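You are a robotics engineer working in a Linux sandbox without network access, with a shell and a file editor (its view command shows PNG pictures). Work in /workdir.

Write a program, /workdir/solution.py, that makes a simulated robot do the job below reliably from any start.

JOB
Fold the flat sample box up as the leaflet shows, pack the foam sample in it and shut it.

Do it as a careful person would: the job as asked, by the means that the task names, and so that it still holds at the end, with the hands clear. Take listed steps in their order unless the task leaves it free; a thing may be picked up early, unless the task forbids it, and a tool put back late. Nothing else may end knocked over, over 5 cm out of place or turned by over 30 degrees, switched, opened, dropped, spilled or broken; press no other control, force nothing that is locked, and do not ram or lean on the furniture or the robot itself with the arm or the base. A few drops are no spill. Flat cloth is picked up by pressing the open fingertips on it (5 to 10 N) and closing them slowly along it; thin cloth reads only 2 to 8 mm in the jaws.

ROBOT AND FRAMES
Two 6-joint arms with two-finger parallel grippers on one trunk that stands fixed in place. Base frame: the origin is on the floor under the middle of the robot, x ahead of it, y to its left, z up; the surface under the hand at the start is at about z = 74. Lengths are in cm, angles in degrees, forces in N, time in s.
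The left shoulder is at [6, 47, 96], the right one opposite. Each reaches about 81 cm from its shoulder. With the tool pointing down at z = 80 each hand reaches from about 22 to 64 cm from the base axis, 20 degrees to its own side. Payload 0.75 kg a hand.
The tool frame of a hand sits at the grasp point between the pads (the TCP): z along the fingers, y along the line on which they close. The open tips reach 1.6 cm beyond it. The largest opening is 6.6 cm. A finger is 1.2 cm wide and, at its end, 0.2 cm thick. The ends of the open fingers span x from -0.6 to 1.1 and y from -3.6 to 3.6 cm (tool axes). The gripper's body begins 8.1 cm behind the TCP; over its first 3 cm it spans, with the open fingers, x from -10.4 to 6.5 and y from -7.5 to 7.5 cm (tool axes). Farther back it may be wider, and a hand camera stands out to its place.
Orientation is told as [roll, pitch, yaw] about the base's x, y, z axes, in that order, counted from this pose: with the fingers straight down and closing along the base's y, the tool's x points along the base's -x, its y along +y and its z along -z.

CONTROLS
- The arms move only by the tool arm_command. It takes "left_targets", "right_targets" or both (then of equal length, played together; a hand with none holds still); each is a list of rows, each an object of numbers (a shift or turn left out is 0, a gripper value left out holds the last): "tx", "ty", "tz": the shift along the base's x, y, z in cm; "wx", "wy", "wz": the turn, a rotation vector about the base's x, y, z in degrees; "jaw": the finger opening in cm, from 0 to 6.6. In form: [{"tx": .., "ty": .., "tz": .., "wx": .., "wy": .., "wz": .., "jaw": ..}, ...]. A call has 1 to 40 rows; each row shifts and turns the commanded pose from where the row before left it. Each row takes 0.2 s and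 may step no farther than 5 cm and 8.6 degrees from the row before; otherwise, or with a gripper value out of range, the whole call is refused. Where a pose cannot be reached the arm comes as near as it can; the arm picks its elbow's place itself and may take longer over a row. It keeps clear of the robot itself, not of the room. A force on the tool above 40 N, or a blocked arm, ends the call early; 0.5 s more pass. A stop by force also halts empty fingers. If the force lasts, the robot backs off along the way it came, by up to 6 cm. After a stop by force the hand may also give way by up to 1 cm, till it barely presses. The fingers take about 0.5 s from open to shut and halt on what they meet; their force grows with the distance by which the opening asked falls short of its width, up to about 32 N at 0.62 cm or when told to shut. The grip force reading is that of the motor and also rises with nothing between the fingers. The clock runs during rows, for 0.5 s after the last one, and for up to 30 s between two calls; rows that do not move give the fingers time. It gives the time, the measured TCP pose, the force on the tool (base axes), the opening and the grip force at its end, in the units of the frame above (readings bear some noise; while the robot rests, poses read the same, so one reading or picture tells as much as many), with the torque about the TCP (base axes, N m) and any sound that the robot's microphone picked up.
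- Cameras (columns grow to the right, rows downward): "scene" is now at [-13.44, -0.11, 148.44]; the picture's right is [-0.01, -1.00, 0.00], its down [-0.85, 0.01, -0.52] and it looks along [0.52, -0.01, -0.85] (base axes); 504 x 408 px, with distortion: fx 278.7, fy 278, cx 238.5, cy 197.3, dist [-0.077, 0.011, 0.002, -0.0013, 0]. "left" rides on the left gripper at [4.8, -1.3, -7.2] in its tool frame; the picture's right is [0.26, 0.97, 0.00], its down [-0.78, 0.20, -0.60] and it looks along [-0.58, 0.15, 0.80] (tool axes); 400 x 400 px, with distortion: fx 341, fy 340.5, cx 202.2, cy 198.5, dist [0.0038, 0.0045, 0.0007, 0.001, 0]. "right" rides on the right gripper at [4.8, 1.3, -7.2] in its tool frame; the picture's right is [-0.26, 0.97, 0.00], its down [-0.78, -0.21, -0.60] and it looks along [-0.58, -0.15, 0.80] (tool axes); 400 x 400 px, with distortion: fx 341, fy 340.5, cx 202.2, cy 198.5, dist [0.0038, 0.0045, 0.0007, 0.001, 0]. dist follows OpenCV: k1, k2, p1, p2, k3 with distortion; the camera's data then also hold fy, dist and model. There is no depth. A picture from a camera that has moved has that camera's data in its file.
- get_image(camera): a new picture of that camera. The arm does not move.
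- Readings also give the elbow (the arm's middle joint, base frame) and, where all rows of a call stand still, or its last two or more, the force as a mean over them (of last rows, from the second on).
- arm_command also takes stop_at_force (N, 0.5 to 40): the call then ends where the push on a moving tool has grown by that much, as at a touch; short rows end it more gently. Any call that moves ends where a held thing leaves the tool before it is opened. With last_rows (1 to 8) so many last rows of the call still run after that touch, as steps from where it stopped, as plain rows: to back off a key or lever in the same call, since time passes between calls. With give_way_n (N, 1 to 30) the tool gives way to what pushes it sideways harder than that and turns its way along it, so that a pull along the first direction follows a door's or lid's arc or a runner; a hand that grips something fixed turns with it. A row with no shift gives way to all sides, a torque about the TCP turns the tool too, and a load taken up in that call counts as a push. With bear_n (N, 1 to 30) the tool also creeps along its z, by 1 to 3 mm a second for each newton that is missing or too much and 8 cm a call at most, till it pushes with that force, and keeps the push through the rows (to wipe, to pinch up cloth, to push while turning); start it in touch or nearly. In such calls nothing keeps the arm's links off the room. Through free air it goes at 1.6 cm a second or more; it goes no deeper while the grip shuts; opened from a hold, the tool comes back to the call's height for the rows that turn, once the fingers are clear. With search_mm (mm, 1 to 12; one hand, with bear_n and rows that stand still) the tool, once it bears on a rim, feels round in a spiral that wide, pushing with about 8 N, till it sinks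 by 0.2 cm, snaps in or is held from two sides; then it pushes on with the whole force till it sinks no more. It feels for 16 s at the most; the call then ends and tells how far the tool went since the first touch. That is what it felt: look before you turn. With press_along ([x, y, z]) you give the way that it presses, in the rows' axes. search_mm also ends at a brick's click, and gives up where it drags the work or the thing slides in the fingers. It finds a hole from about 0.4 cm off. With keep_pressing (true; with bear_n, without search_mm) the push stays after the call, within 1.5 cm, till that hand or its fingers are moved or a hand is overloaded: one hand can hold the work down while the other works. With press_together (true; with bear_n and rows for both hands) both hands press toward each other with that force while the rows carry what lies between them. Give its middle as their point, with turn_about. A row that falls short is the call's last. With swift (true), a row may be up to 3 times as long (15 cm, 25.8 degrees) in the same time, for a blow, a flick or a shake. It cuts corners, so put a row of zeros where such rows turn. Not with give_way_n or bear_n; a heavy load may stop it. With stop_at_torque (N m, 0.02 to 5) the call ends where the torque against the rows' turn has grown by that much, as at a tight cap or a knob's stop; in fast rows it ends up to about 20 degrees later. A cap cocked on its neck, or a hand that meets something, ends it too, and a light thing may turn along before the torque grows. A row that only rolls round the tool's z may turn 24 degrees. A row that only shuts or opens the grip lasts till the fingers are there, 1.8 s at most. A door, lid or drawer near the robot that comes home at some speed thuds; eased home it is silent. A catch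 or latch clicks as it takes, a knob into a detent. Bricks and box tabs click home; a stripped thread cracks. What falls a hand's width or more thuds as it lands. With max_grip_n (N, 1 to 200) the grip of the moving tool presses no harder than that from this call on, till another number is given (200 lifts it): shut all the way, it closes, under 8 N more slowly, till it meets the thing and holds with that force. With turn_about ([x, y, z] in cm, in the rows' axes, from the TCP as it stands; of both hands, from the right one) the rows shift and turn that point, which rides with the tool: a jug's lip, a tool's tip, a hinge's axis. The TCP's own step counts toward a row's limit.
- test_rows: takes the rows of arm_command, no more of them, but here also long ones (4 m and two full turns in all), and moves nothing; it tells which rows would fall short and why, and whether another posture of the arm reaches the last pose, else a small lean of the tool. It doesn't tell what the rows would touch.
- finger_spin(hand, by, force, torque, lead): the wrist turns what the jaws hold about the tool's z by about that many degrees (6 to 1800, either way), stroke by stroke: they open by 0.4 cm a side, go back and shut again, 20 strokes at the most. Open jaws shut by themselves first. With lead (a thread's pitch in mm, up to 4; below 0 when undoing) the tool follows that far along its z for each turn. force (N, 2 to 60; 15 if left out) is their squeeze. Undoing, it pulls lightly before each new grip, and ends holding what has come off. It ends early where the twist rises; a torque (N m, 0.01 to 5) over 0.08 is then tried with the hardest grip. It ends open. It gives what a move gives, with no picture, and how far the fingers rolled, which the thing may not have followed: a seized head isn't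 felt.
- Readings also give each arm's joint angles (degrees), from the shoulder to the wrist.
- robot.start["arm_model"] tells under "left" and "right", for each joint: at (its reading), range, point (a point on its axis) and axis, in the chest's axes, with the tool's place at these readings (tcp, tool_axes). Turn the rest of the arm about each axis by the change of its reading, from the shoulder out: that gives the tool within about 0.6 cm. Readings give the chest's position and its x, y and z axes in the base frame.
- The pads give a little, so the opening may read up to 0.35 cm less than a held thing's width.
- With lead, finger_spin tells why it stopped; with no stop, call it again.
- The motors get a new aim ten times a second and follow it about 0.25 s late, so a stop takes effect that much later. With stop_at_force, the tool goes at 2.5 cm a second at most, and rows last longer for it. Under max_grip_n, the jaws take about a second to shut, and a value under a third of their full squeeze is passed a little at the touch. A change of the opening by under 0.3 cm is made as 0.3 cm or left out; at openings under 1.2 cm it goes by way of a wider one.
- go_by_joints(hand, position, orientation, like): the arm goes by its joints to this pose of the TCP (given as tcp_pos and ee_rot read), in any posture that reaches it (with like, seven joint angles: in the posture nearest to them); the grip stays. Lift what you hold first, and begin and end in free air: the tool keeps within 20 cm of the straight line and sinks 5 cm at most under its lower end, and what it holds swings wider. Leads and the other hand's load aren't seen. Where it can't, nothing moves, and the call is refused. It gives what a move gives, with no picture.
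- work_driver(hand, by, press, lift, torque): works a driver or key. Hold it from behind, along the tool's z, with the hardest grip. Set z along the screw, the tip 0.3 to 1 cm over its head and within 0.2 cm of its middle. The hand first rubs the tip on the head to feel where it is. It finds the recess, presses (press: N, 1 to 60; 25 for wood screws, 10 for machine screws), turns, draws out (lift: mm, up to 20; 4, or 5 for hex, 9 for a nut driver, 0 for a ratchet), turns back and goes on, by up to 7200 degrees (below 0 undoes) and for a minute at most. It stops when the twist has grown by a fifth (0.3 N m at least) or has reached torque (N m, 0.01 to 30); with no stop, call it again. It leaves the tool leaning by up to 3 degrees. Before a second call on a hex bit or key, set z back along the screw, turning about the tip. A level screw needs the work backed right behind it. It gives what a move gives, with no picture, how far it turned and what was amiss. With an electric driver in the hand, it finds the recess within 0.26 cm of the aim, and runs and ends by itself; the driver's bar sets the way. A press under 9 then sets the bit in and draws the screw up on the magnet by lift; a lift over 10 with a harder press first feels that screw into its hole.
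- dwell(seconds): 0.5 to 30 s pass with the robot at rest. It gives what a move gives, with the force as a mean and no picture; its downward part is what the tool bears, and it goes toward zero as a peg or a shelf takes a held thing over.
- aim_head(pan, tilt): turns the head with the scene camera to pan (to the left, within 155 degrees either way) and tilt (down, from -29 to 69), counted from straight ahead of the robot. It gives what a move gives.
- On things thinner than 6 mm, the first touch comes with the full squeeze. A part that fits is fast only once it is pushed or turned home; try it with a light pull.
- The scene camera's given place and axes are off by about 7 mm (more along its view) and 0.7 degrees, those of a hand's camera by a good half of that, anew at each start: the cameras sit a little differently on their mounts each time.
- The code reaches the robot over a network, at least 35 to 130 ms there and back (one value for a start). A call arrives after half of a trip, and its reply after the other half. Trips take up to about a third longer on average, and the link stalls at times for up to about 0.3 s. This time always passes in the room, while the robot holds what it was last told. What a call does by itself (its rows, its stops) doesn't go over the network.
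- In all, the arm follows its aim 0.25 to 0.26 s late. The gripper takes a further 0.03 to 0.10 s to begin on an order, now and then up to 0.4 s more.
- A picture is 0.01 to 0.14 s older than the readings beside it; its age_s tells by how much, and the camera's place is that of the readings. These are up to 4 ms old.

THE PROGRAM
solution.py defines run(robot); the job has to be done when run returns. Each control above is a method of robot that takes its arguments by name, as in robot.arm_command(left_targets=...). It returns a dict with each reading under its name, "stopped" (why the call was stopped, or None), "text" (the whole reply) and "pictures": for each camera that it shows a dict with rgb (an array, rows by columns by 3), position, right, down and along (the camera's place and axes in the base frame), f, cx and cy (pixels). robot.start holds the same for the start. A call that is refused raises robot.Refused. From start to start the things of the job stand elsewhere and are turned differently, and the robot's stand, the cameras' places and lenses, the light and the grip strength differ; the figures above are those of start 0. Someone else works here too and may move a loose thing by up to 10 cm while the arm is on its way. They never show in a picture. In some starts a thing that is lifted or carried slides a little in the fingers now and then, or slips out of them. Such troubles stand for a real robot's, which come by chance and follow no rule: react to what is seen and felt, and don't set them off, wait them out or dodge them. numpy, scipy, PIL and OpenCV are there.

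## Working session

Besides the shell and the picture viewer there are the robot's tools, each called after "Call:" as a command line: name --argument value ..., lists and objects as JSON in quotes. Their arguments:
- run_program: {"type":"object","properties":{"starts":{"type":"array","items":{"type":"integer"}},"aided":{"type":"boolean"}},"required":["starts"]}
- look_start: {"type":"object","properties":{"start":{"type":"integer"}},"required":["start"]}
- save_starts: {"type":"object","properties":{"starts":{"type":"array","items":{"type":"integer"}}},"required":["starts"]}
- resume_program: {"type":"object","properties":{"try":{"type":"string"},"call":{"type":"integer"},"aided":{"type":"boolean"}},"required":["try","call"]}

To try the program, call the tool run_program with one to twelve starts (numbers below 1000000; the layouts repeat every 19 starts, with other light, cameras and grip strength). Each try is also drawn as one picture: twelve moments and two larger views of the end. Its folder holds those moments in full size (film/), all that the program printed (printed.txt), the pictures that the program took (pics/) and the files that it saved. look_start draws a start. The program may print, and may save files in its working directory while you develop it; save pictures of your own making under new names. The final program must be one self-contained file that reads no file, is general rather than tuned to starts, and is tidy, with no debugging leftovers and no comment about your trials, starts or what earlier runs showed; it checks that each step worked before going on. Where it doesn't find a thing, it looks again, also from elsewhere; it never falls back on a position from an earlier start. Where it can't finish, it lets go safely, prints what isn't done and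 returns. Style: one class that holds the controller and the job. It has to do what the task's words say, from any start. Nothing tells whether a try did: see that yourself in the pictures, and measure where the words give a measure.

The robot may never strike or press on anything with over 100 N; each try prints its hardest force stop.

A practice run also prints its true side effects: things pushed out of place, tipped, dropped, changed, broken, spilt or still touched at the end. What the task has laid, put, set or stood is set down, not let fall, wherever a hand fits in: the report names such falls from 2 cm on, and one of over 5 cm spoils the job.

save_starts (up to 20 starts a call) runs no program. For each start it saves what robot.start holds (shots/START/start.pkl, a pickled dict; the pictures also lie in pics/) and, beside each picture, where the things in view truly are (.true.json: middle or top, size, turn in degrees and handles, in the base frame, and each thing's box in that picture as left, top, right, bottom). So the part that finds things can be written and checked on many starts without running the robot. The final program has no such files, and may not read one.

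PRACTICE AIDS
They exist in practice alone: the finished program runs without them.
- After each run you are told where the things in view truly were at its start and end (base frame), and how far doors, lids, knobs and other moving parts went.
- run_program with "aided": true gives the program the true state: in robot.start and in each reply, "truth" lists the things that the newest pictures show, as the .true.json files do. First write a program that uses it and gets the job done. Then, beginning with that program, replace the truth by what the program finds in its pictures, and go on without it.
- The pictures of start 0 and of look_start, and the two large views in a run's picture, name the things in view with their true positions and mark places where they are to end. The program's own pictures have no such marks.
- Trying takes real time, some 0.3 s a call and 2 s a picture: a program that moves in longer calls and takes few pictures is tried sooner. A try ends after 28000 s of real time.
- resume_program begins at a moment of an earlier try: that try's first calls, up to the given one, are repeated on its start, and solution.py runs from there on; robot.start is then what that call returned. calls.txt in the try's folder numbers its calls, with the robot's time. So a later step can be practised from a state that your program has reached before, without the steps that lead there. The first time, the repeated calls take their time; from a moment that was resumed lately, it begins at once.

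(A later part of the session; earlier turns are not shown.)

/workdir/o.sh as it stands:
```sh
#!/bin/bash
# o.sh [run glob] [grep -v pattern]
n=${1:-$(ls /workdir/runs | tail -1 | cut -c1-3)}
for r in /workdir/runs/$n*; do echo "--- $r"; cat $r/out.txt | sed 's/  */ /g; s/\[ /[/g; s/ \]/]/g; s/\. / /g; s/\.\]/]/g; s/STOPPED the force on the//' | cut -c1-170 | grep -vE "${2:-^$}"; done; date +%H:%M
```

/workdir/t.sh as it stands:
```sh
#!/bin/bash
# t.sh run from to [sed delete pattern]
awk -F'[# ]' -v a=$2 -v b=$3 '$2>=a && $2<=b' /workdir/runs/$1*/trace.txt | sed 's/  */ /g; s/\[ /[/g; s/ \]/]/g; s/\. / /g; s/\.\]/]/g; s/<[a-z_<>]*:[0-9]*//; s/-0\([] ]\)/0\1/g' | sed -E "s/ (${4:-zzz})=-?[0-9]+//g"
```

Call:
run_program --starts '[1,12,13,8]' --aided true

```text
start 1: the program ran to its end; ended at 188 s after 73 calls; force stops 1, the hardest at 40 N; side effects: none; picture: runs/082_start1/film.png
truly, at the start (base frame, cm): flat sample box middle [40.9, 18.4, 74.1], turned 31.0 degrees; foam sample middle [46.0, -14.0, 75.7], turned -79.0 degrees; flat sample box inside top [40.9, 18.5, 74.2], turned 31.0 degrees; flat sample box back wall middle [34.9, 28.3, 74.1], turned to -0.0 degrees (shut 90.0, open 0.0); flat sample box left side middle [30.5, 12.1, 74.1], turned to 0.0 degrees (shut 90.0, open 0.0); flat sample box left back ear middle [24.6, 21.9, 74.1], turned to 0.0 degrees (shut 90.0, open 0.0); flat sample box right side middle [51.4, 24.7, 74.1], turned to 0.0 degrees (shut 90.0, open 0.0); flat sample box right back ear middle [45.4, 34.5, 74.1], turned to 0.0 degrees (shut 90.0, open 0.0); flat sample box front wall middle [46.9, 8.5, 74.1], turned to -0.0 degrees (shut 90.0, open 0.0); flat sample box lid middle [29.1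, 37.9, 74.1], turned to -0.0 degrees (shut 90.0, open 0.0); flat sample box left front ear middle [36.6, 2.1, 74.1], turned to -0.0 degrees (shut 90.0, open 0.0); flat sample box wall top middle [48.4, 6.1, 74.1], turned to -0.0 degrees (shut 90.0, open 0.0); flat sample box left lid wing middle [19.2, 32.3, 74.1], turned to 0.0 degrees (shut 90.0, open 0.0); flat sample box right front ear middle [57.4, 14.8, 74.1], turned to -0.0 degrees (shut 90.0, open 0.0); flat sample box inner wall middle [49.8, 3.7, 74.1], turned to -0.0 degrees (shut 90.0, open 0.0); flat sample box right lid wing middle [38.6, 44.1, 74.1], turned to 0.0 degrees (shut 90.0, open 0.0)
truly, at the end (base frame, cm): flat sample box middle [40.6, 14.9, 74.1], turned 31.0 degrees; foam sample middle [58.5, -29.4, 75.7], turned -91.0 degrees; flat sample box inside top [40.6, 15.0, 74.2], turned 31.0 degrees; flat sample box lid middle [28.8, 34.3, 74.1], turned to -0.0 degrees (shut 90.0, open 0.0); flat sample box right lid wing middle [38.2, 40.5, 74.1], turned to 0.0 degrees (shut 90.0, open 0.0); flat sample box lid flap middle [23.1, 43.5, 74.1], turned to 0.0 degrees (shut 90.0, open 0.0); flat sample box back wall middle [34.6, 24.7, 74.1], turned to 0.0 degrees (shut 90.0, open 0.0); flat sample box left lid wing middle [18.9, 28.7, 74.1], turned to 0.0 degrees (shut 90.0, open 0.0); flat sample box right back ear middle [45.0, 31.0, 74.1], turned to 0.2 degrees (shut 90.0, open 0.0); flat sample box left back ear middle [24.2, 18.3, 74.1], turned to 0.4 degrees (shut 90.0, open 0.0); flat sample box right side middle [51.0, 21.2, 74.1], turned to 0.3 degrees (shut 90.0, open 0.0); flat sample box left side middle [30.2, 8.5, 74.1], turned to 0.4 degrees (shut 90.0, open 0.0)
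truly, parts that move: flat sample box back wall turns from 90 (shut) to 0 (open) degrees: -0 at the start, -0 to 0.1 on the way, 0 at the end; flat sample box left side turns from 90 (shut) to 0 (open) degrees: 0 at the start, 0 to 0.4 on the way, 0.4 at the end; flat sample box left back ear turns from 90 (shut) to 0 (open) degrees: 0 at the start, 0 to 0.4 on the way, 0.4 at the end; flat sample box right side turns from 90 (shut) to 0 (open) degrees: 0 at the start, 0 to 0.3 on the way, 0.3 at the end; flat sample box right back ear turns from 90 (shut) to 0 (open) degrees: 0 at the start, 0 to 0.2 on the way, 0.2 at the end; flat sample box front wall turns from 90 (shut) to 0 (open) degrees: -0 at the start, -0 to -0 on the way, 0 at the end; flat sample box lid turns from 90 (shut) to 0 (open) degrees: -0 at the start, -0.1 to -0 on the way, -0 at the end; flat sample box left front ear turns from 90 (shut) to 0 (open) degrees: -0 at the start, -0 to -0 on the way, -0 at the end
While raising the sides: the foam is not where it was.
While raising the sides: a move ended early: stopped in row 7 (left hand): the force on the tool passed its limit at 40 N (the readings are from after the stop); the commanded pose is now the measured one.

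start 12: the program ran to its end; ended at 301 s after 139 calls; force stops 1, the hardest at 40 N; side effects: none; picture: runs/082_start12/film.png
truly, at the start (base frame, cm): flat sample box middle [29.6, 12.5, 74.1], turned -10.0 degrees; foam sample middle [33.2, -11.8, 75.8], turned -87.0 degrees; flat sample box inside top [29.6, 12.6, 74.2], turned -10.0 degrees; flat sample box right lid wing middle [44.8, 33.3, 74.1], turned to 0.0 degrees (shut 90.0, open 0.0); flat sample box lid middle [33.6, 34.9, 74.1], turned to 0.0 degrees (shut 90.0, open 0.0); flat sample box right back ear middle [43.6, 21.7, 74.1], turned to 0.0 degrees (shut 90.0, open 0.0); flat sample box back wall middle [31.6, 23.9, 74.1], turned to -0.0 degrees (shut 90.0, open 0.0); flat sample box lid flap middle [35.5, 45.6, 74.1], turned to 0.0 degrees (shut 90.0, open 0.0); flat sample box inner wall middle [26.6, -4.4, 74.1], turned to -0.0 degrees (shut 90.0, open 0.0); leaflet for the sample box middle [60.9, 13.1, 87.3], turned -88.0 degrees; flat sample box wall top middle [27.1, -1.7, 74.1], turned to -0.0 degrees (shut 90.0, open 0.0); flat sample box front wall middle [27.6, 1.1, 74.1], turned to -0.0 degrees (shut 90.0, open 0.0); flat sample box right front ear middle [39.5, -1.1, 74.1], turned to -0.0 degrees (shut 90.0, open 0.0); flat sample box left lid wing middle [22.5, 37.3, 74.1], turned to 0.0 degrees (shut 90.0, open 0.0); flat sample box right side middle [41.6, 10.4, 74.1], turned to 0.0 degrees (shut 90.0, open 0.0)
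truly, at the end (base frame, cm): flat sample box middle [35.3, -1.7, 74.1], turned 19.0 degrees; foam sample middle [59.5, -30.8, 75.7], turned -135.0 degrees; flat sample box inside top [35.2, -1.5, 74.2], turned 19.0 degrees; flat sample box lid flap middle [24.5, 30.1, 74.1], turned to 0.0 degrees (shut 90.0, open 0.0); flat sample box right lid wing middle [38.5, 23.9, 74.1], turned to 0.1 degrees (shut 90.0, open 0.0); flat sample box lid middle [27.9, 19.9, 74.1], turned to 0.2 degrees (shut 90.0, open 0.0); flat sample box left front ear middle [27.5, -16.6, 74.1], turned to 0.2 degrees (shut 90.0, open 0.0); flat sample box inner wall middle [40.8, -17.9, 74.1], turned to -0.0 degrees (shut 90.0, open 0.0); flat sample box wall top middle [39.9, -15.3, 74.1], turned to -0.0 degrees (shut 90.0, open 0.0); flat sample box right back ear middle [42.3, 12.4, 76.7], turned to -35.0 degrees (shut 90.0, open 0.0); flat sample box front wall middle [39.0, -12.6, 74.1], turned to 0.1 degrees (shut 90.0, open 0.0); yellow t-shirt middle [25.9, -73.9, 77.5], its own corners (two of the hem, then the upper outer ends) [[17.9, -73.4, 74.2], [25.6, -71.5, 74.1], [27.7, -83.9, 74.1], [19.9, -66.7, 74.3]], the middle of its top edge [35.2, -79.1, 74.2], 18% lying open; flat sample box back wall middle [31.5, 9.3, 74.1], turned to -0.3 degrees (shut 90.0, open 0.0)
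truly, parts that move: flat sample box right lid wing turns from 90 (shut) to 0 (open) degrees: 0 at the start, 0 to 0.1 on the way, 0.1 at the end; flat sample box lid turns from 90 (shut) to 0 (open) degrees: 0 at the start, 0 to 0.2 on the way, 0.2 at the end; flat sample box right back ear turns from 90 (shut) to 0 (open) degrees: 0 at the start, -72.5 to 0.3 on the way, -35 at the end; flat sample box back wall turns from 90 (shut) to 0 (open) degrees: -0 at the start, -0.3 to 0.1 on the way, -0.3 at the end; flat sample box lid flap turns from 90 (shut) to 0 (open) degrees: 0 at the start, 0 to 0 on the way, 0 at the end; flat sample box inner wall turns from 90 (shut) to 0 (open) degrees: -0 at the start, -0 to -0 on the way, -0 at the end; flat sample box wall top turns from 90 (shut) to 0 (open) degrees: -0 at the start, -0 to -0 on the way, -0 at the end; flat sample box front wall turns from 90 (shut) to 0 (open) degrees: -0 at the start, -0 to 0.1 on the way, 0.1 at the end
While raising the sides: a move ended early: stopped in row 5 (left hand): the force on the tool passed its limit at 40 N (the readings are from after the stop); the commanded pose is now the measured one.
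While raising the sides: the box does not look as it should.

start 13: the program ran to its end; ended at 971 s after 413 calls; force stops 0; side effects: none; picture: runs/082_start13/film.png
truly, at the start (base frame, cm): flat sample box middle [40.2, 16.4, 74.1], turned -3.0 degrees; foam sample middle [46.0, -15.2, 75.7], turned 17.0 degrees; flat sample box inside top [40.2, 16.5, 74.2], turned -3.0 degrees; flat sample box inner wall middle [39.5, -0.8, 74.1], turned to -0.0 degrees (shut 90.0, open 0.0); flat sample box wall top middle [39.6, 2.0, 74.1], turned to -0.0 degrees (shut 90.0, open 0.0); flat sample box front wall middle [39.7, 4.8, 74.1], turned to -0.0 degrees (shut 90.0, open 0.0); flat sample box left front ear middle [27.5, 5.3, 74.1], turned to -0.0 degrees (shut 90.0, open 0.0); flat sample box back wall middle [40.8, 27.9, 74.1], turned to -0.0 degrees (shut 90.0, open 0.0); flat sample box lid middle [41.3, 39.1, 74.1], turned to 0.0 degrees (shut 90.0, open 0.0); flat sample box right back ear middle [52.9, 27.3, 74.1], turned to 0.0 degrees (shut 90.0, open 0.0); flat sample box right lid wing middle [52.6, 39.0, 74.1], turned to 0.0 degrees (shut 90.0, open 0.0); flat sample box right front ear middle [51.9, 4.2, 74.1], turned to -0.0 degrees (shut 90.0, open 0.0); flat sample box left back ear middle [28.6, 28.4, 74.1], turned to 0.0 degrees (shut 90.0, open 0.0); flat sample box left lid wing middle [30.0, 40.0, 74.1], turned to 0.0 degrees (shut 90.0, open 0.0); flat sample box lid flap middle [41.8, 49.9, 74.1], turned to 0.0 degrees (shut 90.0, open 0.0); flat sample box right side middle [52.4, 15.8, 74.1], turned to 0.0 degrees (shut 90.0, open 0.0)
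truly, at the end (base frame, cm): flat sample box middle [35.9, 1.5, 74.1], turned 10.0 degrees; flat sample box back wall middle [34.3, 10.4, 76.7], turned to 88.7 degrees (shut 90.0, open 0.0); flat sample box wall top middle [37.5, -7.1, 79.3], turned to 91.6 degrees (shut 90.0, open 0.0); flat sample box right back ear middle [41.1, 11.3, 76.7], turned to 89.5 degrees (shut 90.0, open 0.0); flat sample box inner wall middle [37.4, -6.9, 76.7], turned to 87.6 degrees (shut 90.0, open 0.0)
truly, parts that move: flat sample box inner wall turns from 90 (shut) to 0 (open) degrees: -0 at the start, -0 to 106.5 on the way, 87.6 at the end; flat sample box wall top turns from 90 (shut) to 0 (open) degrees: -0 at the start, -0 to 102.2 on the way, 91.6 at the end; flat sample box front wall turns from 90 (shut) to 0 (open) degrees: -0 at the start, -0 to 90.5 on the way, 90 at the end; flat sample box left front ear turns from 90 (shut) to 0 (open) degrees: -0 at the start, -27.6 to 155 on the way, 87.6 at the end; flat sample box back wall turns from 90 (shut) to 0 (open) degrees: -0 at the start, -12.1 to 90.5 on the way, 88.7 at the end; flat sample box lid turns from 90 (shut) to 0 (open) degrees: 0 at the start, -8.8 to 93.3 on the way, 93.3 at the end; flat sample box right back ear turns from 90 (shut) to 0 (open) degrees: 0 at the start, -22.3 to 157.7 on the way, 89.5 at the end; flat sample box right lid wing turns from 90 (shut) to 0 (open) degrees: 0 at the start, 0 to 156.5 on the way, 91.7 at the end
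The box is folded, packed and shut.

start 8: the program ran to its end; ended at 1139 s after 481 calls; force stops 0; side effects: none; picture: runs/082_start8/film.png
truly, at the start (base frame, cm): flat sample box middle [35.4, 11.3, 74.1], turned 61.0 degrees; foam sample middle [56.3, -8.9, 75.7], turned 170.0 degrees; flat sample box inside top [35.3, 11.3, 74.2], turned 61.0 degrees; flat sample box left front ear middle [39.6, -5.0, 74.1], turned to -0.0 degrees (shut 90.0, open 0.0); flat sample box right side middle [41.3, 21.9, 74.1], turned to 0.0 degrees (shut 90.0, open 0.0); flat sample box right back ear middle [31.3, 27.5, 74.1], turned to 0.0 degrees (shut 90.0, open 0.0); flat sample box left side middle [29.4, 0.6, 74.1], turned to 0.0 degrees (shut 90.0, open 0.0); flat sample box back wall middle [25.3, 16.9, 74.1], turned to -0.0 degrees (shut 90.0, open 0.0); flat sample box front wall middle [45.5, 5.6, 74.1], turned to -0.0 degrees (shut 90.0, open 0.0); flat sample box wall top middle [48.0, 4.3, 74.1], turned to -0.0 degrees (shut 90.0, open 0.0); flat sample box inner wall middle [50.4, 2.9, 74.1], turned to -0.0 degrees (shut 90.0, open 0.0); flat sample box right front ear middle [51.5, 16.2, 74.1], turned to -0.0 degrees (shut 90.0, open 0.0); flat sample box right lid wing middle [20.7, 32.4, 74.1], turned to 0.0 degrees (shut 90.0, open 0.0); leaflet for the sample box middle [61.0, 33.6, 87.3], turned -44.0 degrees; flat sample box lid middle [15.5, 22.3, 74.1], turned to 0.0 degrees (shut 90.0, open 0.0)
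truly, at the end (base frame, cm): flat sample box middle [36.4, 4.2, 74.1], turned 8.0 degrees; foam sample middle [35.9, 4.5, 75.9], turned -172.0 degrees; leaflet for the sample box middle [61.0, 33.6, 87.3], turned -44.0 degrees; flat sample box lid middle [35.8, 8.0, 85.5], turned to 52.2 degrees (shut 90.0, open 0.0); flat sample box back wall middle [35.0, 13.5, 76.7], turned to 81.3 degrees (shut 90.0, open 0.0); flat sample box right back ear middle [41.9, 13.8, 76.7], turned to 89.2 degrees (shut 90.0, open 0.0); flat sample box left lid wing middle [26.9, 4.9, 84.3], turned to 88.7 degrees (shut 90.0, open 0.0); flat sample box lid flap middle [36.9, 0.1, 90.8], turned to 70.2 degrees (shut 90.0, open 0.0); flat sample box wall top middle [37.6, -4.5, 79.3], turned to 94.5 degrees (shut 90.0, open 0.0)
truly, parts that move: flat sample box left front ear turns from 90 (shut) to 0 (open) degrees: -0 at the start, -23.9 to 154.2 on the way, 89.6 at the end; flat sample box right side turns from 90 (shut) to 0 (open) degrees: 0 at the start, 0 to 146.2 on the way, 89.7 at the end; flat sample box right back ear turns from 90 (shut) to 0 (open) degrees: 0 at the start, -19.3 to 155.4 on the way, 89.2 at the end; flat sample box left side turns from 90 (shut) to 0 (open) degrees: 0 at the start, -0.1 to 150.9 on the way, 89.7 at the end; flat sample box back wall turns from 90 (shut) to 0 (open) degrees: -0 at the start, -8 to 90.6 on the way, 81.3 at the end; flat sample box front wall turns from 90 (shut) to 0 (open) degrees: -0 at the start, -0.1 to 90.5 on the way, 89.5 at the end; flat sample box wall top turns from 90 (shut) to 0 (open) degrees: -0 at the start, -0 to 102.3 on the way, 94.5 at the end; flat sample box inner wall turns from 90 (shut) to 0 (open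) degrees: -0 at the start, -0 to 107 on the way, 84.7 at the end
While shutting the lid: the lid does not stay shut.
While shutting the lid: the flap did not go in.
```

```bash
cd /workdir; ./o.sh 082_start1 | head -150; cat /tmp/pl_all.txt
```

```text
--- /workdir/runs/082_start1
== get_ready call 0 t=0 cpu=1
 #6 look 199/4 [40 18.8 31.2] err[-0.9 0.2 -0.1]
 foam [45.1 -13.4 101.2] true [46 -14 -79]
 #24 look 205/4 [40.6 18.8 31] err[-0.2 0.3 -0.2]
 #25 look 203/4 [40.7 18.8 31] err[-0.2 0.3 -0.2]
 #42 look 204/5 [41 19.1 31.7] err[0.1 0.6 0.4]
 sightings [7, 7] cost 32 [0.1 -0.4 0.9 -2.1 -0.7 -0.8] [0.5 0.2 -0.3 0.1 -1.7 -0.8] table [53 17 0.5] leaflet [61.5 27.5 1.5]
== raise_sides call 42 t=117 cpu=23
 #43 look 198/4 [41 19.1 31.8] err[0.2 0.6 0.5] fs=1(0) ns=-4(0)
 foam [46.3 -13 101.2] true [46 -14 -79]
 carry foam [46.3 -13 101.2]
 LET GO <run_path>.Stuck: the foam is not where it was
== raise_sides2 call 47 t=136 cpu=26
 #48 look 198/4 [41 19.1 31.8] err[0.1 0.6 0.5] fs=1(0) ns=-4(0)
 carry foam [38.1 -8.4 100.1]
 #65 look 198/4 [41 19.1 31.8] err[0.2 0.6 0.5]
 foam [58.7 -28 89.3] true [58.5 -29.4 -91]
 to [58.7 -28 89.3]
 drag to [36.2 2.5 31.8]
 #67 look 183/8 [41 19.1 31.7] err[0.1 0.6 0.5]
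 #71 STOPPED stopped in row 7 (left hand): the force on the tool passed its limit at 40 N (the readings are from after the stop); the commanded pose is now the mea
 LET GO <run_path>.Stuck: a move ended early: stopped in row 7 (left hand): the force on the tool passed its limit at 40 N (the readings are from after the stop); the com
== raise_sides3 call 73 t=188 cpu=31
end 73 187.8 cpu=31
#73 final [40.6 15 31.3] 
--- /workdir/runs/082_start12
== get_ready call 0 t=0 cpu=1
 #6 look 164/4 [28.8 12.9 -10.5] err[-0.7 0.3 -0.1]
 #23 look 165/4 [29.9 12.2 -10.9] err[0.3 -0.4 -0.6]
 #24 look 164/4 [29.9 12.2 -10.9] err[0.3 -0.4 -0.6]
 #41 look 165/4 [30.5 12.7 -10.2] err[0.9 0.1 0.1]
 sightings [7, 7] cost 22 [-1.1 -0 -0 3.1 -2.1 -0.2] [-0.9 -0.1 0.2 2.4 -2.2 0.4] table [44 21 0.5] leaflet [52 13 1.5]
== raise_sides call 41 t=115 cpu=24
 #42 look 165/4 [30.4 12.7 -10.2] err[0.9 0.1 0.1] fs=0(0) ns=0(0)
 carry foam [34 -11.7 93.8]
 #60 look 172/4 [30.4 12.7 -10.2] err[0.8 0.1 0.1]
 to [55.7 -26.1 90]
 drag to [30 2.5 -10.2]
 #62 look 141/11 [30.4 12.7 -10.1] err[0.8 0.1 0.1]
 #69 STOPPED stopped in row 5 (left hand): the force on the tool passed its limit at 40 N (the readings are from after the stop); the commanded pose is now the mea
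 LET GO <run_path>.Stuck: a move ended early: stopped in row 5 (left hand): the force on the tool passed its limit at 40 N (the readings are from after the stop); the com
== raise_sides2 call 71 t=171 cpu=29
 #72 look 171/4 [30.8 10.8 -9.8] err[0.8 0.1 -0] fs=1 ns=0(0)
 arranged ('left', 4.5, 5) 0s
 #74 look 140/17 [30.8 10.8 -9.8] err[0.8 0.1 0.1]
 #81 look 138/11 [30.9 11.1 -10] err[0.8 0.1 0.1]
 #91 look 133/12 [30.5 11.3 -8.5] err[0.8 0.1 0.2] fs=2(1)
 #98 look 140/13 [30.1 11.5 -7] err[0.8 0.1 -0.1] fs=17(16)
 #109 look 246/23 [29.9 11.5 -7.2] err[0.6 0.1 -0.3] fs=90(93) fbe=0(-35) ns=77
 carry foam [55.7 -26.1 90]
 #128 look 245/23 [29.9 11.5 -7.2] err[0.6 0.1 -0.3] fbe=0(-35)
 to [59.9 -30.7 45.8]
 drag to [40 -10.2 19]
 #130 look 229/36 [29.9 11.5 -7.2] err[0.6 0.1 -0.3] ffe=0(-35) fbe=0(-35)
 #138 look 210/88 [35.7 -1.5 18.3] err[0.5 0.1 -0.4] fbe=0(-35)
 #139 look 208/86 [35.7 -1.5 18.3] err[0.5 0.1 -0.4] fbe=0(-35)
 LET GO <run_path>.Stuck: the box does not look as it should
== raise_sides3 call 139 t=301 cpu=44
end 139 300.6 cpu=44
#139 final [35.2 -1.6 18.6] fbe=-35
--- /workdir/runs/082_start13
== get_ready call 0 t=0 cpu=1
 #6 look 272/4 [40 16 -3.5] err[-0.2 -0.5 -0.8]
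 foam [45.1 -15.7 -164.2] true [46 -15.2 17]
 #23 look 272/4 [39.8 15.7 -3.6] err[-0.5 -0.7 -0.8]
 #24 look 272/3 [39.8 15.7 -3.6] err[-0.5 -0.7 -0.9]
 foam [44.8 -16 -163.9] true [46 -15.2 17]
 #41 look 272/4 [40.3 16.2 -2.8] err[0 -0.3 -0.1]
 sightings [7, 7] cost 23 [-1.6 -0 0.1 5 -0.2 -0.3] [0.9 0.4 -0.1 -3.2 0.5 -0.9] table [53 16 0.5] leaflet [60.5 11.5 -1.5]
== raise_sides call 41 t=116 cpu=22
 #42 look 272/3 [40.3 16.2 -2.8] err[0 -0.3 -0] fs=1(0) ns=-2(0)
 drag to [36.2 9 -2.8]
 #44 look 242/13 [40.3 16.2 -2.7] err[0 -0.2 0.1]
 #52 look 217/4 [37 9.3 -2.8] err[0 -0.2 -0.2]
 arranged ('left', 4.5, 5) 2s
 #54 look 196/4 [37 9.3 -2.8] err[0 -0.2 -0.2]
 #61 look 194/12 [37 9.4 -2.7] err[0 -0.3 0.1]
 #69 look 166/17 [36.7 9.6 -1.5] err[0.1 -0.2 -0.2] fs=15(15)
 #80 look 299/4 [36.4 9.6 -0.8] err[-0.1 -0.2 -0.4] fs=82(86) ns=-4(0)
 carry foam [45.7 -15.4 -163.5]
 #98 look 299/4 [36.4 9.6 -0.8] err[-0.1 -0.2 -0.4]
 to [61.6 -34.4 -89.6]
 drag to [38.8 1.5 15]
 #100 look 279/13 [36.4 9.6 -0.7] err[-0.1 -0.2 -0.4]
 #110 look 305/4 [38.9 1.6 15] err[-0.1 -0.2 -0.2]
 arranged ('left', 4, 0) 6s
 #112 look 273/10 [38.9 1.6 14.9] err[-0.1 -0.2 -0.2]
 #120 look 280/7 [38.9 1.6 15] err[-0.2 -0.2 -0.4]
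 #133 look 317/6 [39.3 1.8 15] err[-0.2 -0.2 -0.5] fs=83 ns=14
 arranged ('right', -4.5, 12) 0s
 #135 look 275/16 [39.2 1.8 15.5] err[-0.2 -0.2 0.1]
 #143 look 239/14 [39.4 1.7 15.3] err[-0.2 -0.2 0]
 #153 look 392/3 [39.5 1.7 15.2] err[-0.1 -0.2 -0.4] fs=83 ns=87 nfe=0(-11) nbe=0(-11)
== fold_ears call 153 t=357 cpu=39
 #154 look 391/2 [39.5 1.7 15.2] err[-0.1 -0.2 -0.4] ffe=-4 fbe=1(-8) nfe=-8(-11) nbe=-9(-11)
 arranged ('far back ear', 2) 0s
 #156 look 335/6 [39.5 1.7 15.2] err[-0.1 -0.2 -0.5] fbe=1(-8)
 #160 look 332/7 [39.5 1.7 15.1] err[-0.1 -0.2 -0.5] fbe=1(-8)
 #170 look 311/12 [39.5 1.6 15.1] err[-0.1 -0.2 -0.3]
 #181 look 371/1 [39.4 1.8 13.9] err[-0.2 -0.2 -0.3] ffe=-5 fbe=87(89) nfe=-7(-10) nbe=87
 arranged ('near front ear', 2) 0s
 #183 look 316/6 [39.4 1.8 13.9] err[-0.2 -0.2 -0.3]
 #190 look 322/15 [39.5 1.7 13.9] err[-0.1 -0.2 -0.3]
 #200 look 388/1 [39.5 1.6 13.6] err[-0.2 -0.2 -0.5] ffe=-5 fbe=87(89) nfe=90(88) nbe=87
 drag to [36.2 1 1]
 #202 look 372/6 [39.5 1.6 13.6] err[-0.1 -0.2 -0.4]
 #212 look 423/2 [36.6 1.1 0.8] err[-0.1 -0.2 -0.2]
 arranged ('far front ear', 2) 2s
 #214 look 355/14 [36.6 1.2 0.8] err[-0.1 -0.2 -0.3]
 #221 look 355/31 [36.6 1.2 0.9] err[-0.1 -0.2 -0.2]
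 #234 look 423/0 [36.6 1.1 0.6] err[-0.1 -0.2 -0.3] ffe=86(88) fbe=88(89) nfe=91 nbe=92
== fold_front call 234 t=557 cpu=53
 #235 look 424/0 [36.6 1.1 0.5] err[-0.2 -0.2 -0.5] front=3(0) inner=-3(-0)
 drag to [37.8 2.4 2.5]
 #237 look 384/8 [36.6 1.1 0.5] err[-0.1 -0.2 -0.3]
 #247 look 425/0 [38 2.7 1.8] err[-0.2 -0.2 -0.5]
 arranged front 2s
 #249 look 284/16 [38.1 2.7 1.9] err[-0.1 -0.2 -0.3]
 #252 look 329/9 [38 2.6 1.7] err[-0.2 -0.2 -0.3]
 #264 look 325/9 [37.9 2.6 1.8] err[-0.1 -0.2 -0.4] front=47(45) inner=-2(1)
 #274 look 261/12 [38.1 2.7 2.9] err[-0 -0.2 -0] top=90(74) inner=90(106)
 #282 heard click, click
 #287 look 432/0 [38.1 2.6 2.7] front=89 inner=87(88)
== prepare_lid call 287 t=666 cpu=61
 #288 look 431/0 [38 2.5 3] back=4(-0) lid=-4(0) flap=-2(0) fw=-1(0) nw=0(1)
 drag to [35.5 2.5 9]
 #290 look 385/4 [38.1 2.5 3.1] err[-0.1 -0.3 0.2]
 #300 look 400/0 [35.5 2.6 9.2]
 arranged lid 3s
 #302 look 336/10 [35.6 2.7 9.4] err[-0.1 -0.2 -0]
 #326 look 315/12 [35.7 2.8 9.4] err[-0.1 -0.2 -0.2] back=33(28) lid=26(32) flap=4(2) fw=1(0) nw=-1(-1)
 #337 look 370/23 [35.6 2.9 10] err[-0.1 -0.2 0.1] back=29(27) lid=28(31) flap=-1(-4) fw=89(92) nw=1(-1)
 #348 look 388/24 [35.5 2.8 10.8] err[-0.2 -0.2 0] back=29(27) lid=31(32) flap=-5(-5) fw=90(92) nw=95(92)
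 #358 look 452/21 [35.6 2.9 10.3] err[-0.1 -0.3 -0.2] back=1(6) lid=29(23) flap=62(66) fw=90(92) nw=95(92)
== pack_foam call 361 t=853 cpu=74
 #362 look 589/0 [35.5 2.9 10.1] back=1(6) lid=29(23)
 arranged 20 0s
 carry foam [61.6 -34.5 -89.6]
 #383 look 588/0 [35.5 2.9 10.1]
 to [35.2 2.8 10.5]
== shut_lid call 383 t=894 cpu=76
 #384 look 585/0 [35.4 2.9 10.2] back=1(6) lid=29(23) flap=62(66)
 arranged shut 0s
 #386 look 585/1 [35.4 2.9 10.3] err[-0.2 -0.3 -0.3]
 #396 look 417/26 [35.7 3 10.3] err[0.1 -0.2 -0.5] back=87(86) lid=39(37) flap=62(66)
 #398 look 235/11 [35.6 2.9 10.6] err[-0.1 -0.2 -0.1] back=89(90) lid=63(61) flap=58(66)
 #406 look 243/4 [35.7 2.1 10.1] err[0 -0.2 -0.1] back=88(89) lid=79(79) flap=81
 #413 look 336/1 [35.8 1.1 10.1] back=86(89) lid=98 flap=88
end 413 970.5 cpu=84

0: rows 2927 drags 7 foams 3
2: rows 2726 drags 6 foams 2
4: rows 2682 drags 5 foams 2
6: rows 3212 drags 8 foams 3
8: rows 2923 drags 8 foams 2
10: rows 2530 drags 4 foams 2
12: !! left leeway -17 room 11.3 ['roll:1209', 'prepare_lid:1656', '<module>:48'] !! left leeway -14 room 14.4 ['travel:446', 'go_home:1165', 'prepare_lid:1644', '<module>:48'] rows 3376 drags 11 foams 2
14: rows 2694 drags 6 foams 2
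16: !! left leeway -2 room 13.2 ['roll:1209', 'prepare_lid:1656', '<module>:48'] !! left leeway 0 room 20.6 ['travel:446', 'go_home:1165', 'prepare_lid:1644', '<module>:48'] rows 3103 drags 9 foams 2
18: rows 2768 drags 6 foams 2
1: rows 2694 drags 5 foams 2
3: rows 3213 drags 9 foams 3
5: rows 3189 drags 8 foams 4
7: rows 2526 drags 4 foams 2
9: rows 2942 drags 7 foams 2
11: rows 2676 drags 5 foams 2
13: rows 2774 drags 6 foams 2
15: rows 2701 drags 6 foams 2
17: rows 2523 drags 4 foams 2
```

```bash
cd /workdir; ./o.sh 082_start8 ; ./t.sh 082_start1/ 60 73 2>/dev/null; awk -F'[# ]' '$2>=66 && $2<=73' runs/082_start1/trace.txt;  awk -F'[# ]' '$2>=60 && $2<=110' runs/082_start12/trace.txt
```

```text
--- /workdir/runs/082_start8
== get_ready call 0 t=0 cpu=1
 #6 look 150/4 [34.1 11.5 61.1] err[-1.2 0.2 -0.1]
 foam [55.1 -8.6 -10.5] true [56.3 -8.9 170]
 #23 look 149/4 [34.6 11.2 60.9] err[-0.8 -0.1 -0.3]
 #24 look 148/4 [34.6 11.3 60.9] err[-0.8 -0.1 -0.3]
 #40 look 150/4 [34.8 11.4 61.2] err[-0.6 0.1 0.1]
 sightings [7, 7] cost 26 [-0.7 -0.1 0.1 1.4 1.8 2.3] [1.5 0.4 -0.9 -3 1.2 3.5] table [44 23 42.5] leaflet [54 27 45.5]
== raise_sides call 40 t=104 cpu=22
 #41 look 149/4 [34.8 11.4 61.3] err[-0.6 0.1 0.1] fs=1(0) ns=-2
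 carry foam [55.8 -8.7 -10.1]
 #62 look 148/4 [34.8 11.4 61.3] err[-0.6 0.1 0.1]
 to [61.5 -32 -46.1]
 drag to [32.5 0 61.3]
 #64 look 115/4 [34.8 11.4 61.3] err[-0.5 0.1 0.5]
 #75 look 117/3 [33.7 1 51.1] err[-0.4 0.1 0.2]
 arranged ('left', 4.5, 5) 6s
 #77 look 97/10 [33.6 1.1 51.1] err[-0.4 0.1 0.2]
 #85 look 83/11 [33.6 1.2 51.2] err[-0.5 0.2 0.2]
 #95 look 85/12 [33.5 1.2 51.2] err[-0.5 0.2 0.3] fs=10(7)
 #95 look 85/12 [33.5 1.2 51.2] err[-0.5 0.2 0.3] fs=10(7)
 #95 look 85/12 [33.5 1.2 51.2] err[-0.5 0.2 0.3] fs=10(7)
 #95 look 85/12 [33.5 1.2 51.2] err[-0.5 0.2 0.3] fs=10(7)
 #95 look 85/12 [33.5 1.2 51.2] err[-0.6 0.2 0.3] fs=10(7)
 #106 look 220/1 [33.6 1 51.2] err[-0.5 -0 0.3] fs=83(86) ns=-2(0)
 drag to [38.1 9 29]
 #108 look 203/9 [33.6 1.1 51.2] err[-0.5 0 0.3]
 #115 look 288/5 [38.4 9.4 28.6] err[-0.6 0.1 0.1]
 arranged ('left', 4, 0) 2s
 #117 look 260/8 [38.3 9.4 28.5] err[-0.7 0.2 -0]
 #122 look 266/16 [38.4 9.6 28.6] err[-0.6 0.2 0.2]
 #133 look 304/7 [38.7 10 28.3] err[-0.6 0.2 0.3] fs=83(86) ns=12 nw=0(17)
 drag to [40.6 7.5 28.3]
 #135 look 297/14 [38.7 10 28.3] err[-0.6 0.2 0.3]
 #146 look 323/6 [40.8 7.6 28.1] err[-0.6 0.2 0.2] nw=0(17)
 arranged ('left', 0, 12) 3s
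 #149 look 319/11 [40.8 7.6 28.1] err[-0.6 0.2 0.2]
 #157 look 186/18 [40.9 7.8 28] err[-0.6 0.3 0.4] nw=0(17)
 #168 look 385/4 [40.9 7.9 27.2] err[-0.5 0.2 0.6] fs=83(86) ns=87 nfe=0(-9) nbe=0(-9) nw=0(17)
== fold_ears call 168 t=368 cpu=45
 #169 look 386/3 [40.9 7.9 27.2] err[-0.5 0.2 0.5] ffe=-5 fbe=1(-6) nfe=-6(-9) nbe=-7(-9) nw=0(17)
 drag to [35.6 0 3]
 #171 look 379/12 [40.9 7.9 27.2] err[-0.6 0.2 0.2]
 #178 look 359/3 [35.9 0.1 2.6] err[-0.5 0.3 0.1] nw=0(17)
 arranged ('far back ear', 2) 4s
 #180 look 297/11 [35.9 0.1 2.6] err[-0.5 0.3 0.1] nw=0(17)
 #185 look 298/14 [35.9 0.2 2.6] err[-0.6 0.3 -0] nw=0(17)
 #192 look 289/19 [35.9 0.5 3.3] err[-0.5 0.3 0] nw=0(17)
 #205 look 369/9 [35.7 0.6 2] err[-0.6 0.3 0.1] ffe=-6(-6) fbe=87(87) nfe=-5(-8) nbe=93(89) nw=0(17)
 arranged ('near front ear', 2) 0s
 #207 look 300/19 [35.7 0.6 2] err[-0.6 0.3 0.2] nw=0(17)
 #212 look 286/42 [35.8 0.5 2.1] err[-0.6 0.3 0.3] nw=0(17)
 #221 look 259/37 [35.8 0.5 1.7] err[-0.5 0.2 0.1] nw=0(17)
 #233 look 406/2 [35.7 0.5 1.5] err[-0.6 0.3 0.2] ffe=87(87) fbe=87(87) nfe=89(87) nbe=92(88) nw=0(17)
== fold_front call 233 t=538 cpu=58
 #234 look 407/2 [35.7 0.5 1.4] err[-0.6 0.3 0.2] front=4(0) inner=-4(-0) nw=0(17)
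 drag to [39.4 1.2 12]
 #236 look 397/9 [35.7 0.5 1.4] err[-0.6 0.3 0] nw=0(17)
 #245 look 393/2 [39.7 1.3 11.9] err[-0.6 0.3 0] nw=0(17)
 arranged front 3s
 #247 look 246/15 [39.8 1.3 12] err[-0.6 0.2 0.2] nw=0(17)
 #253 look 270/3 [39.4 1.2 11.8] err[-0.6 0.2 0.1] nw=0(17)
 #263 look 267/4 [39.4 1.1 12.4] err[-0.6 0.3 0.3] front=48(45) inner=-5(1) nw=0(17)
 #276 look 243/10 [39.5 1.2 13.4] err[-0.5 0.2 0.1] top=90(73) inner=90(107) nw=0(17)
 #281 heard click, click
 #287 look 402/2 [39.5 1.2 13.1] err[-0.6 0.3 -0.1] front=89(90) inner=90(87) nw=0(17)
== prepare_lid call 287 t=653 cpu=66
 #288 look 405/2 [39.5 1.1 13.5] err[-0.6 0.2 0.2] back=3(-0) lid=-3(0) flap=0(-0) fw=0(0) nw=12(17)
 drag to [37.6 3.6 13.5]
 #290 look 400/7 [39.5 1.1 13.5] err[-0.6 0.2 0.2]
 #300 look 395/2 [37.7 3.8 13.8]
 arranged lid 2s
 #303 look 359/2 [37.8 3.8 13.8] err[-0.6 0.1 0.3]
 #326 look 266/54 [37.7 3.8 13.8] err[-0.6 0.1 0.3] back=30(27) lid=29(32) flap=2(2) fw=1(0) nw=16(17)
 #326 look 257/61 [37.7 3.7 13.7] err[-0.6 -0 0.1] back=29(27) lid=28(32) flap=3(2) fw=21(0) nw=16(17)
 #326 look 260/54 [37.7 3.9 14] err[-0.6 0.1 0.5] back=29(27) lid=29(32) flap=5(2) fw=4(0) nw=18(17)
 #326 look 242/84 [37.7 3.8 14.3] err[-0.6 0.1 0.7] back=21(27) lid=28(32) flap=61(2) fw=34(0) nw=42(17)
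 #326 look 317/73 [37.7 3.8 14.3] err[-0.6 0.1 0.8] back=21(27) lid=35(32) flap=87(2) fw=26(0) nw=29(17)
 drag to [41.9 -2.5 31]
 #332 look 363/36 [37.7 3.9 13.8] err[-0.6 0.1 0.3]
 #341 look 435/20 [42.1 -2.4 30.4] err[-0.7 0.2 0.2]
 arranged lid 2s
 #343 look 391/26 [42.1 -2.4 30.4] err[-0.7 0.2 0.2]
 #353 look 481/16 [42.2 -2.3 31.2] err[-0.3 0.1 0.3] back=26(27) lid=31(32) flap=-4(-4) fw=88(91) nw=10
 #364 look 431/17 [42.6 -2.2 31.5] err[-0.1 0.2 0.4] back=23(26) lid=34(32) flap=-8(-4) fw=87 nw=101(89)
 drag to [36.2 6.5 7]
 #370 look 519/9 [42 -2.1 31] err[-0.6 0.2 0] nw=101(89)
 #377 look 434/84 [35.6 6.8 7.2] err[-0.7 0.1 0.9] nw=101(89)
 arranged lid 2s
 #380 look 401/68 [35.6 6.9 8.4] err[-0.7 0.3 2.1] nw=101(89)
 #393 look 388/35 [35.4 7.3 9.2] err[-0.5 0.3 0.9] back=10 lid=16(19) flap=15(-4) fw=88(91) nw=101(89)
 #401 look 388/26 [35.6 7.4 8.9] err[-0.3 0.3 0.5] back=11 lid=25(27) flap=63(65) fw=88(91) nw=92(89)
== pack_foam call 405 t=956 cpu=91
 #406 look 565/25 [35.2 7.3 8.5] err[-0.6 0.1 0.1] back=3(7) lid=31(27)
 arranged 20 0s
 carry foam [61.5 -32 -46.1]
 #426 look 567/25 [35.1 7.3 8.5] err[-0.6 0.1 0]
 to [35 7.4 9]
== shut_lid call 426 t=995 cpu=93
 #427 look 567/25 [35.2 7.3 8.6] err[-0.6 0.1 0.1] back=3(7) lid=31(27) flap=61(65)
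 arranged shut 0s
 #429 look 554/30 [35.2 7.3 8.6] err[-0.6 0.1 0.1]
 #437 look 417/19 [35.3 7.4 8.7] err[-0.5 0.2 0.3] back=82(82) lid=43(42) flap=59(65)
 #439 look 212/14 [35.2 7.4 8.5] err[-0.6 0.2 0.2] back=89 lid=65(65) flap=58(65)
 #447 look 238/7 [35.3 6.6 8.3] err[-0.5 0.2 0.5] back=89 lid=77(76) flap=83(94)
 #455 look 427/8 [35.7 4.9 8.4] back=47(46) lid=44(45) flap=113(70)
 LET GO <run_path>.Stuck: the lid does not stay shut
== shut_lid2 call 455 t=1074 cpu=100
 #456 look 426/9 [35.7 4.9 8.4] back=47(46) lid=44(45) flap=77(70)
 arranged shut 0s
 #458 look 420/15 [35.7 4.9 8.4] err[-0.6 0.1 0.3]
 #467 look 276/11 [35.8 5.1 8.5] err[-0.6 0.3 0.4] back=88 lid=50(50) flap=63(70)
 #469 look 208/19 [35.8 5 8.2] err[-0.6 0.2 0.2] back=90 lid=65(65) flap=64(70)
 #477 look 219/17 [35.8 4.8 8.6] err[-0.5 0.3 0.5] back=90 lid=77(78) flap=67(70)
 LET GO <run_path>.Stuck: the flap did not go in
== shut_lid3 call 481 t=1139 cpu=106
end 481 1139.4 cpu=106
#481 final lid=52 flap=70 fbe=89 nw=89
04:03
#66 travel:446<approach:1103 l:[ 0.1 -0.1  8.2] miss[-0.1  0.1  0.1] j6.6 [40.9 18.5 31.3] 
#68 hold:1138<drag:1289 l:[0.  0.  1.4] miss[-0. -0.  0.] j6.6 [40.9 18.5 31.3] 
#69 hold:1141<drag:1289 l:[-0.1 -0.2  0.5] miss[-0.   0.2 -0.1] j6.6 [40.9 18.5 31.3] 
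#70 hold:1143<drag:1289 l:[-0.  -0.2  0.4] miss[-0.1  0.2 -0. ] j6.6 [40.9 18.4 31.1] 
#71 drag:1290<drag:1894 l:[-2.2 -3.1  0.5] miss[ -4.5 -12.9  -0.1] j6.6 [40.6 14.9 31.4] 
#72 let_go:1795<let_go:1891 l:[-0.7 -0.4  7. ] miss[ 0.1 -0.   0.1] j6.6 [40.6 15.  31.3] 
#73 travel:446<go_home:1165 l:[ 2.2 23.4 28.5] miss[ 0.2 -0.2 -0.1] j6.6 [40.6 15.  31.3] 
#61 travel:446<approach:1103 l:[0.2 0.4 7.3] miss[-0.2 -0.4  1. ] j6.6 [ 29.6  12.6 -10.2] 
#63 hold:1138<drag:1289 l:[-0.3 -0.2  1.5] miss[ 0.4  0.2 -0.1] j6.6 [ 29.6  12.6 -10.2] 
#64 settle:361<hold:1139 l:[ 0.2 -0.1  1.4] miss[-0.2  0.2  0. ] j6.6 [ 29.6  12.6 -10.2] 
#65 settle:361<hold:1139 l:[ 0.  -0.1  1.5] miss[-0.   0.1 -0.1] j6.6 [ 29.6  12.6 -10.2] 
#66 settle:361<hold:1139 l:[ 0.1 -0.2  1.6] miss[-0.   0.2 -0.2] j6.6 [ 29.6  12.6 -10.2] 
#67 hold:1141<drag:1289 l:[ 0.1 -0.1  0.5] miss[-0.1  0.1 -0.1] j6.6 [29.7 12.6 -9.9] 
#68 hold:1143<drag:1289 l:[ 0.2 -0.1  0.5] miss[-0.1  0.1 -0.1] j6.6 [ 29.7  12.5 -10.1] 
#69 drag:1290<drag:1894 l:[ 0.8 -1.9  0.5] miss[-0.9 -8.1 -0.1] j6.6 [30.  10.7 -9.8] 
#70 let_go:1795<let_go:1891 l:[0.7 1.1 7.1] miss[ 0.1 -0.   0. ] j6.6 [30.  10.8 -9.9] 
#71 travel:446<go_home:1165 l:[-4.5 27.2 28.6] miss[-0.1 -0.3 -0.2] j6.6 [30.  10.8 -9.8] 
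#73 travel:446<approach:1103 r:[-0.2 -5.1  7.9] miss[0.3 0.1 0.3] j6.6 [30.  10.8 -9.9] 
#75 hold:1138<raise_side:1499 r:[ 0.2 -4.9  1.6] miss[-0.2 -0.  -0.2] j6.6 [30.  10.8 -9.9] 
#76 settle:361<hold:1139 r:[ 0.3 -4.7  1.6] miss[-0.3 -0.2 -0.2] j6.6 [30.  10.8 -9.9] 
#77 settle:361<hold:1139 r:[-0.  -5.   1.4] miss[ 0. -0.  0.] j6.6 [30.  10.8 -9.9] 
#78 hold:1141<raise_side:1499 r:[-0.  -4.9  0.5] miss[ 0.  -0.1 -0.1] j6.6 [30.  10.9 -9.6] 
#79 hold:1143<raise_side:1499 r:[ 0.  -4.8  0.5] miss[-0.1 -0.2 -0.1] j6.6 [30.1 11.  -9.9] 
#80 travel:446<approach:1103 l:[11.8  4.5  6.9] miss[ 0.5 -0.1  0.6] j6.6 [ 30.1  11.  -10.1] 
#82 pry:1176<raise_side:1503 l:[12.5  3.4  0.9] miss[ 0.  -0.1  0.1] j6.6 [ 30.1  11.  -10.1] 
#83 settle:361<pry:1177 l:[12.5  3.3  0.8] miss[ 0.1 -0.1  0.2] j6.6 [ 30.1  11.  -10.1] 
#84 settle:361<pry:1177 l:[12.7  3.1  1.1] miss[-0.1  0.2 -0.1] j6.6 [ 30.1  11.  -10.1] 
#85 settle:361<pry:1177 l:[12.7  3.2  1.2] miss[-0.1  0.1 -0.2] j6.6 [30.1 11.  -9.9] 
#86 pry:1179<raise_side:1503 l:[11.5  3.8  0.2] miss[-1.3 -0.3  0.1] j6.6 [29.8 11.2 -8.9] 
#87 pry:1182<raise_side:1503 l:[11.3  3.9  0.7] miss[-1.2 -0.4 -0.6] j6.6 [29.7 11.2 -8.5] fs=5
#88 pry:1184<raise_side:1503 l:[9.5 3.3 3.6] miss[-0.1 -0.  -0.1] j6.6 [29.6 11.2 -8.5] fs=1
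#89 pry:1185<raise_side:1503 l:[12.5  3.1  3.5] miss[ 0.   0.1 -0.1] j6.6 [29.6 11.3 -8.7] fs=1
#92 pry:1176<raise_side:1503 l:[12.5  6.4  1. ] miss[-0. -0. -0.] j6.6 [29.6 11.3 -8.7] fs=1
#93 pry:1179<raise_side:1503 l:[11.7  6.8  0.2] miss[-1.5 -0.1  0.1] j6.6 [29.5 11.4 -7.6] fs=1
#94 pry:1182<raise_side:1503 l:[11.4  7.   0.6] miss[-1.2 -0.4 -0.6] j6.6 [29.3 11.4 -7.1] fs=6
#95 pry:1184<raise_side:1503 l:[10.2  7.   3.6] miss[-0.9 -0.4 -0.2] j6.6 [29.3 11.4 -6.9] fs=42
#96 pry:1185<raise_side:1503 l:[11.7  6.   3. ] miss[0.9 0.3 0.4] j6.6 [29.3 11.4 -6.9] fs=16
#99 raise_side:1505<raise_sides:1462 l:[12.3  4.3  0.8] miss[-0.   0.2 -0. ] j6.6 [29.3 11.4 -6.9] fs=16
#100 raise_side:1506<raise_sides:1462 l:[3.3 4.4 2.7] miss[-0.5  0.2 -0.5] j6.6 [29.3 11.4 -6.9] fs=142 fbe=-6
#101 settle:361<raise_side:1507 l:[3.1 4.4 2.4] miss[-0.3  0.1 -0.3] j6.6 [29.3 11.4 -6.9] fs=147 fbe=-17
#102 settle:361<raise_side:1507 l:[3.  4.5 2.3] miss[-0.2  0.1 -0.1] j6.6 [29.3 11.4 -6.9] fs=149 fbe=-25
#103 settle:361<raise_side:1507 l:[2.9 4.5 2.2] miss[-0.1  0.  -0. ] j6.6 [29.3 11.4 -6.9] fs=151 fbe=-30
#105 raise_side:1511<raise_sides:1462 l:[7.7 4.5 7.5] miss[ 1.  -0.1  0.8] j6.6 [29.3 11.5 -7. ] fs=93 fbe=-35
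#106 lift_off:1157<raise_side:1512 r:[ 0.4 -5.5  7. ] miss[ 0.  -0.1  0.4] j6.6 [29.4 11.4 -6.8] fs=93 fbe=-35
#107 travel:446<go_home:1165 l:[-3.  28.5 28.6] miss[ 0.1 -0.1 -0.2] j6.6 [29.4 11.4 -6.8] fs=93 fbe=-35
#108 travel:446<go_home:1165 r:[  6.5 -50.8  28.5] miss[ 0.3 -0.2 -0.1] j6.6 [29.3 11.4 -6.9] fs=93 fbe=-35
#110 travel:446<carry_foam:1370 r:[ 30.4 -34.4   7.6] miss[-0.   0.4  0.4] j6.6 [29.4 11.4 -6.8] fs=93 ffe=-35 fbe=-35
```

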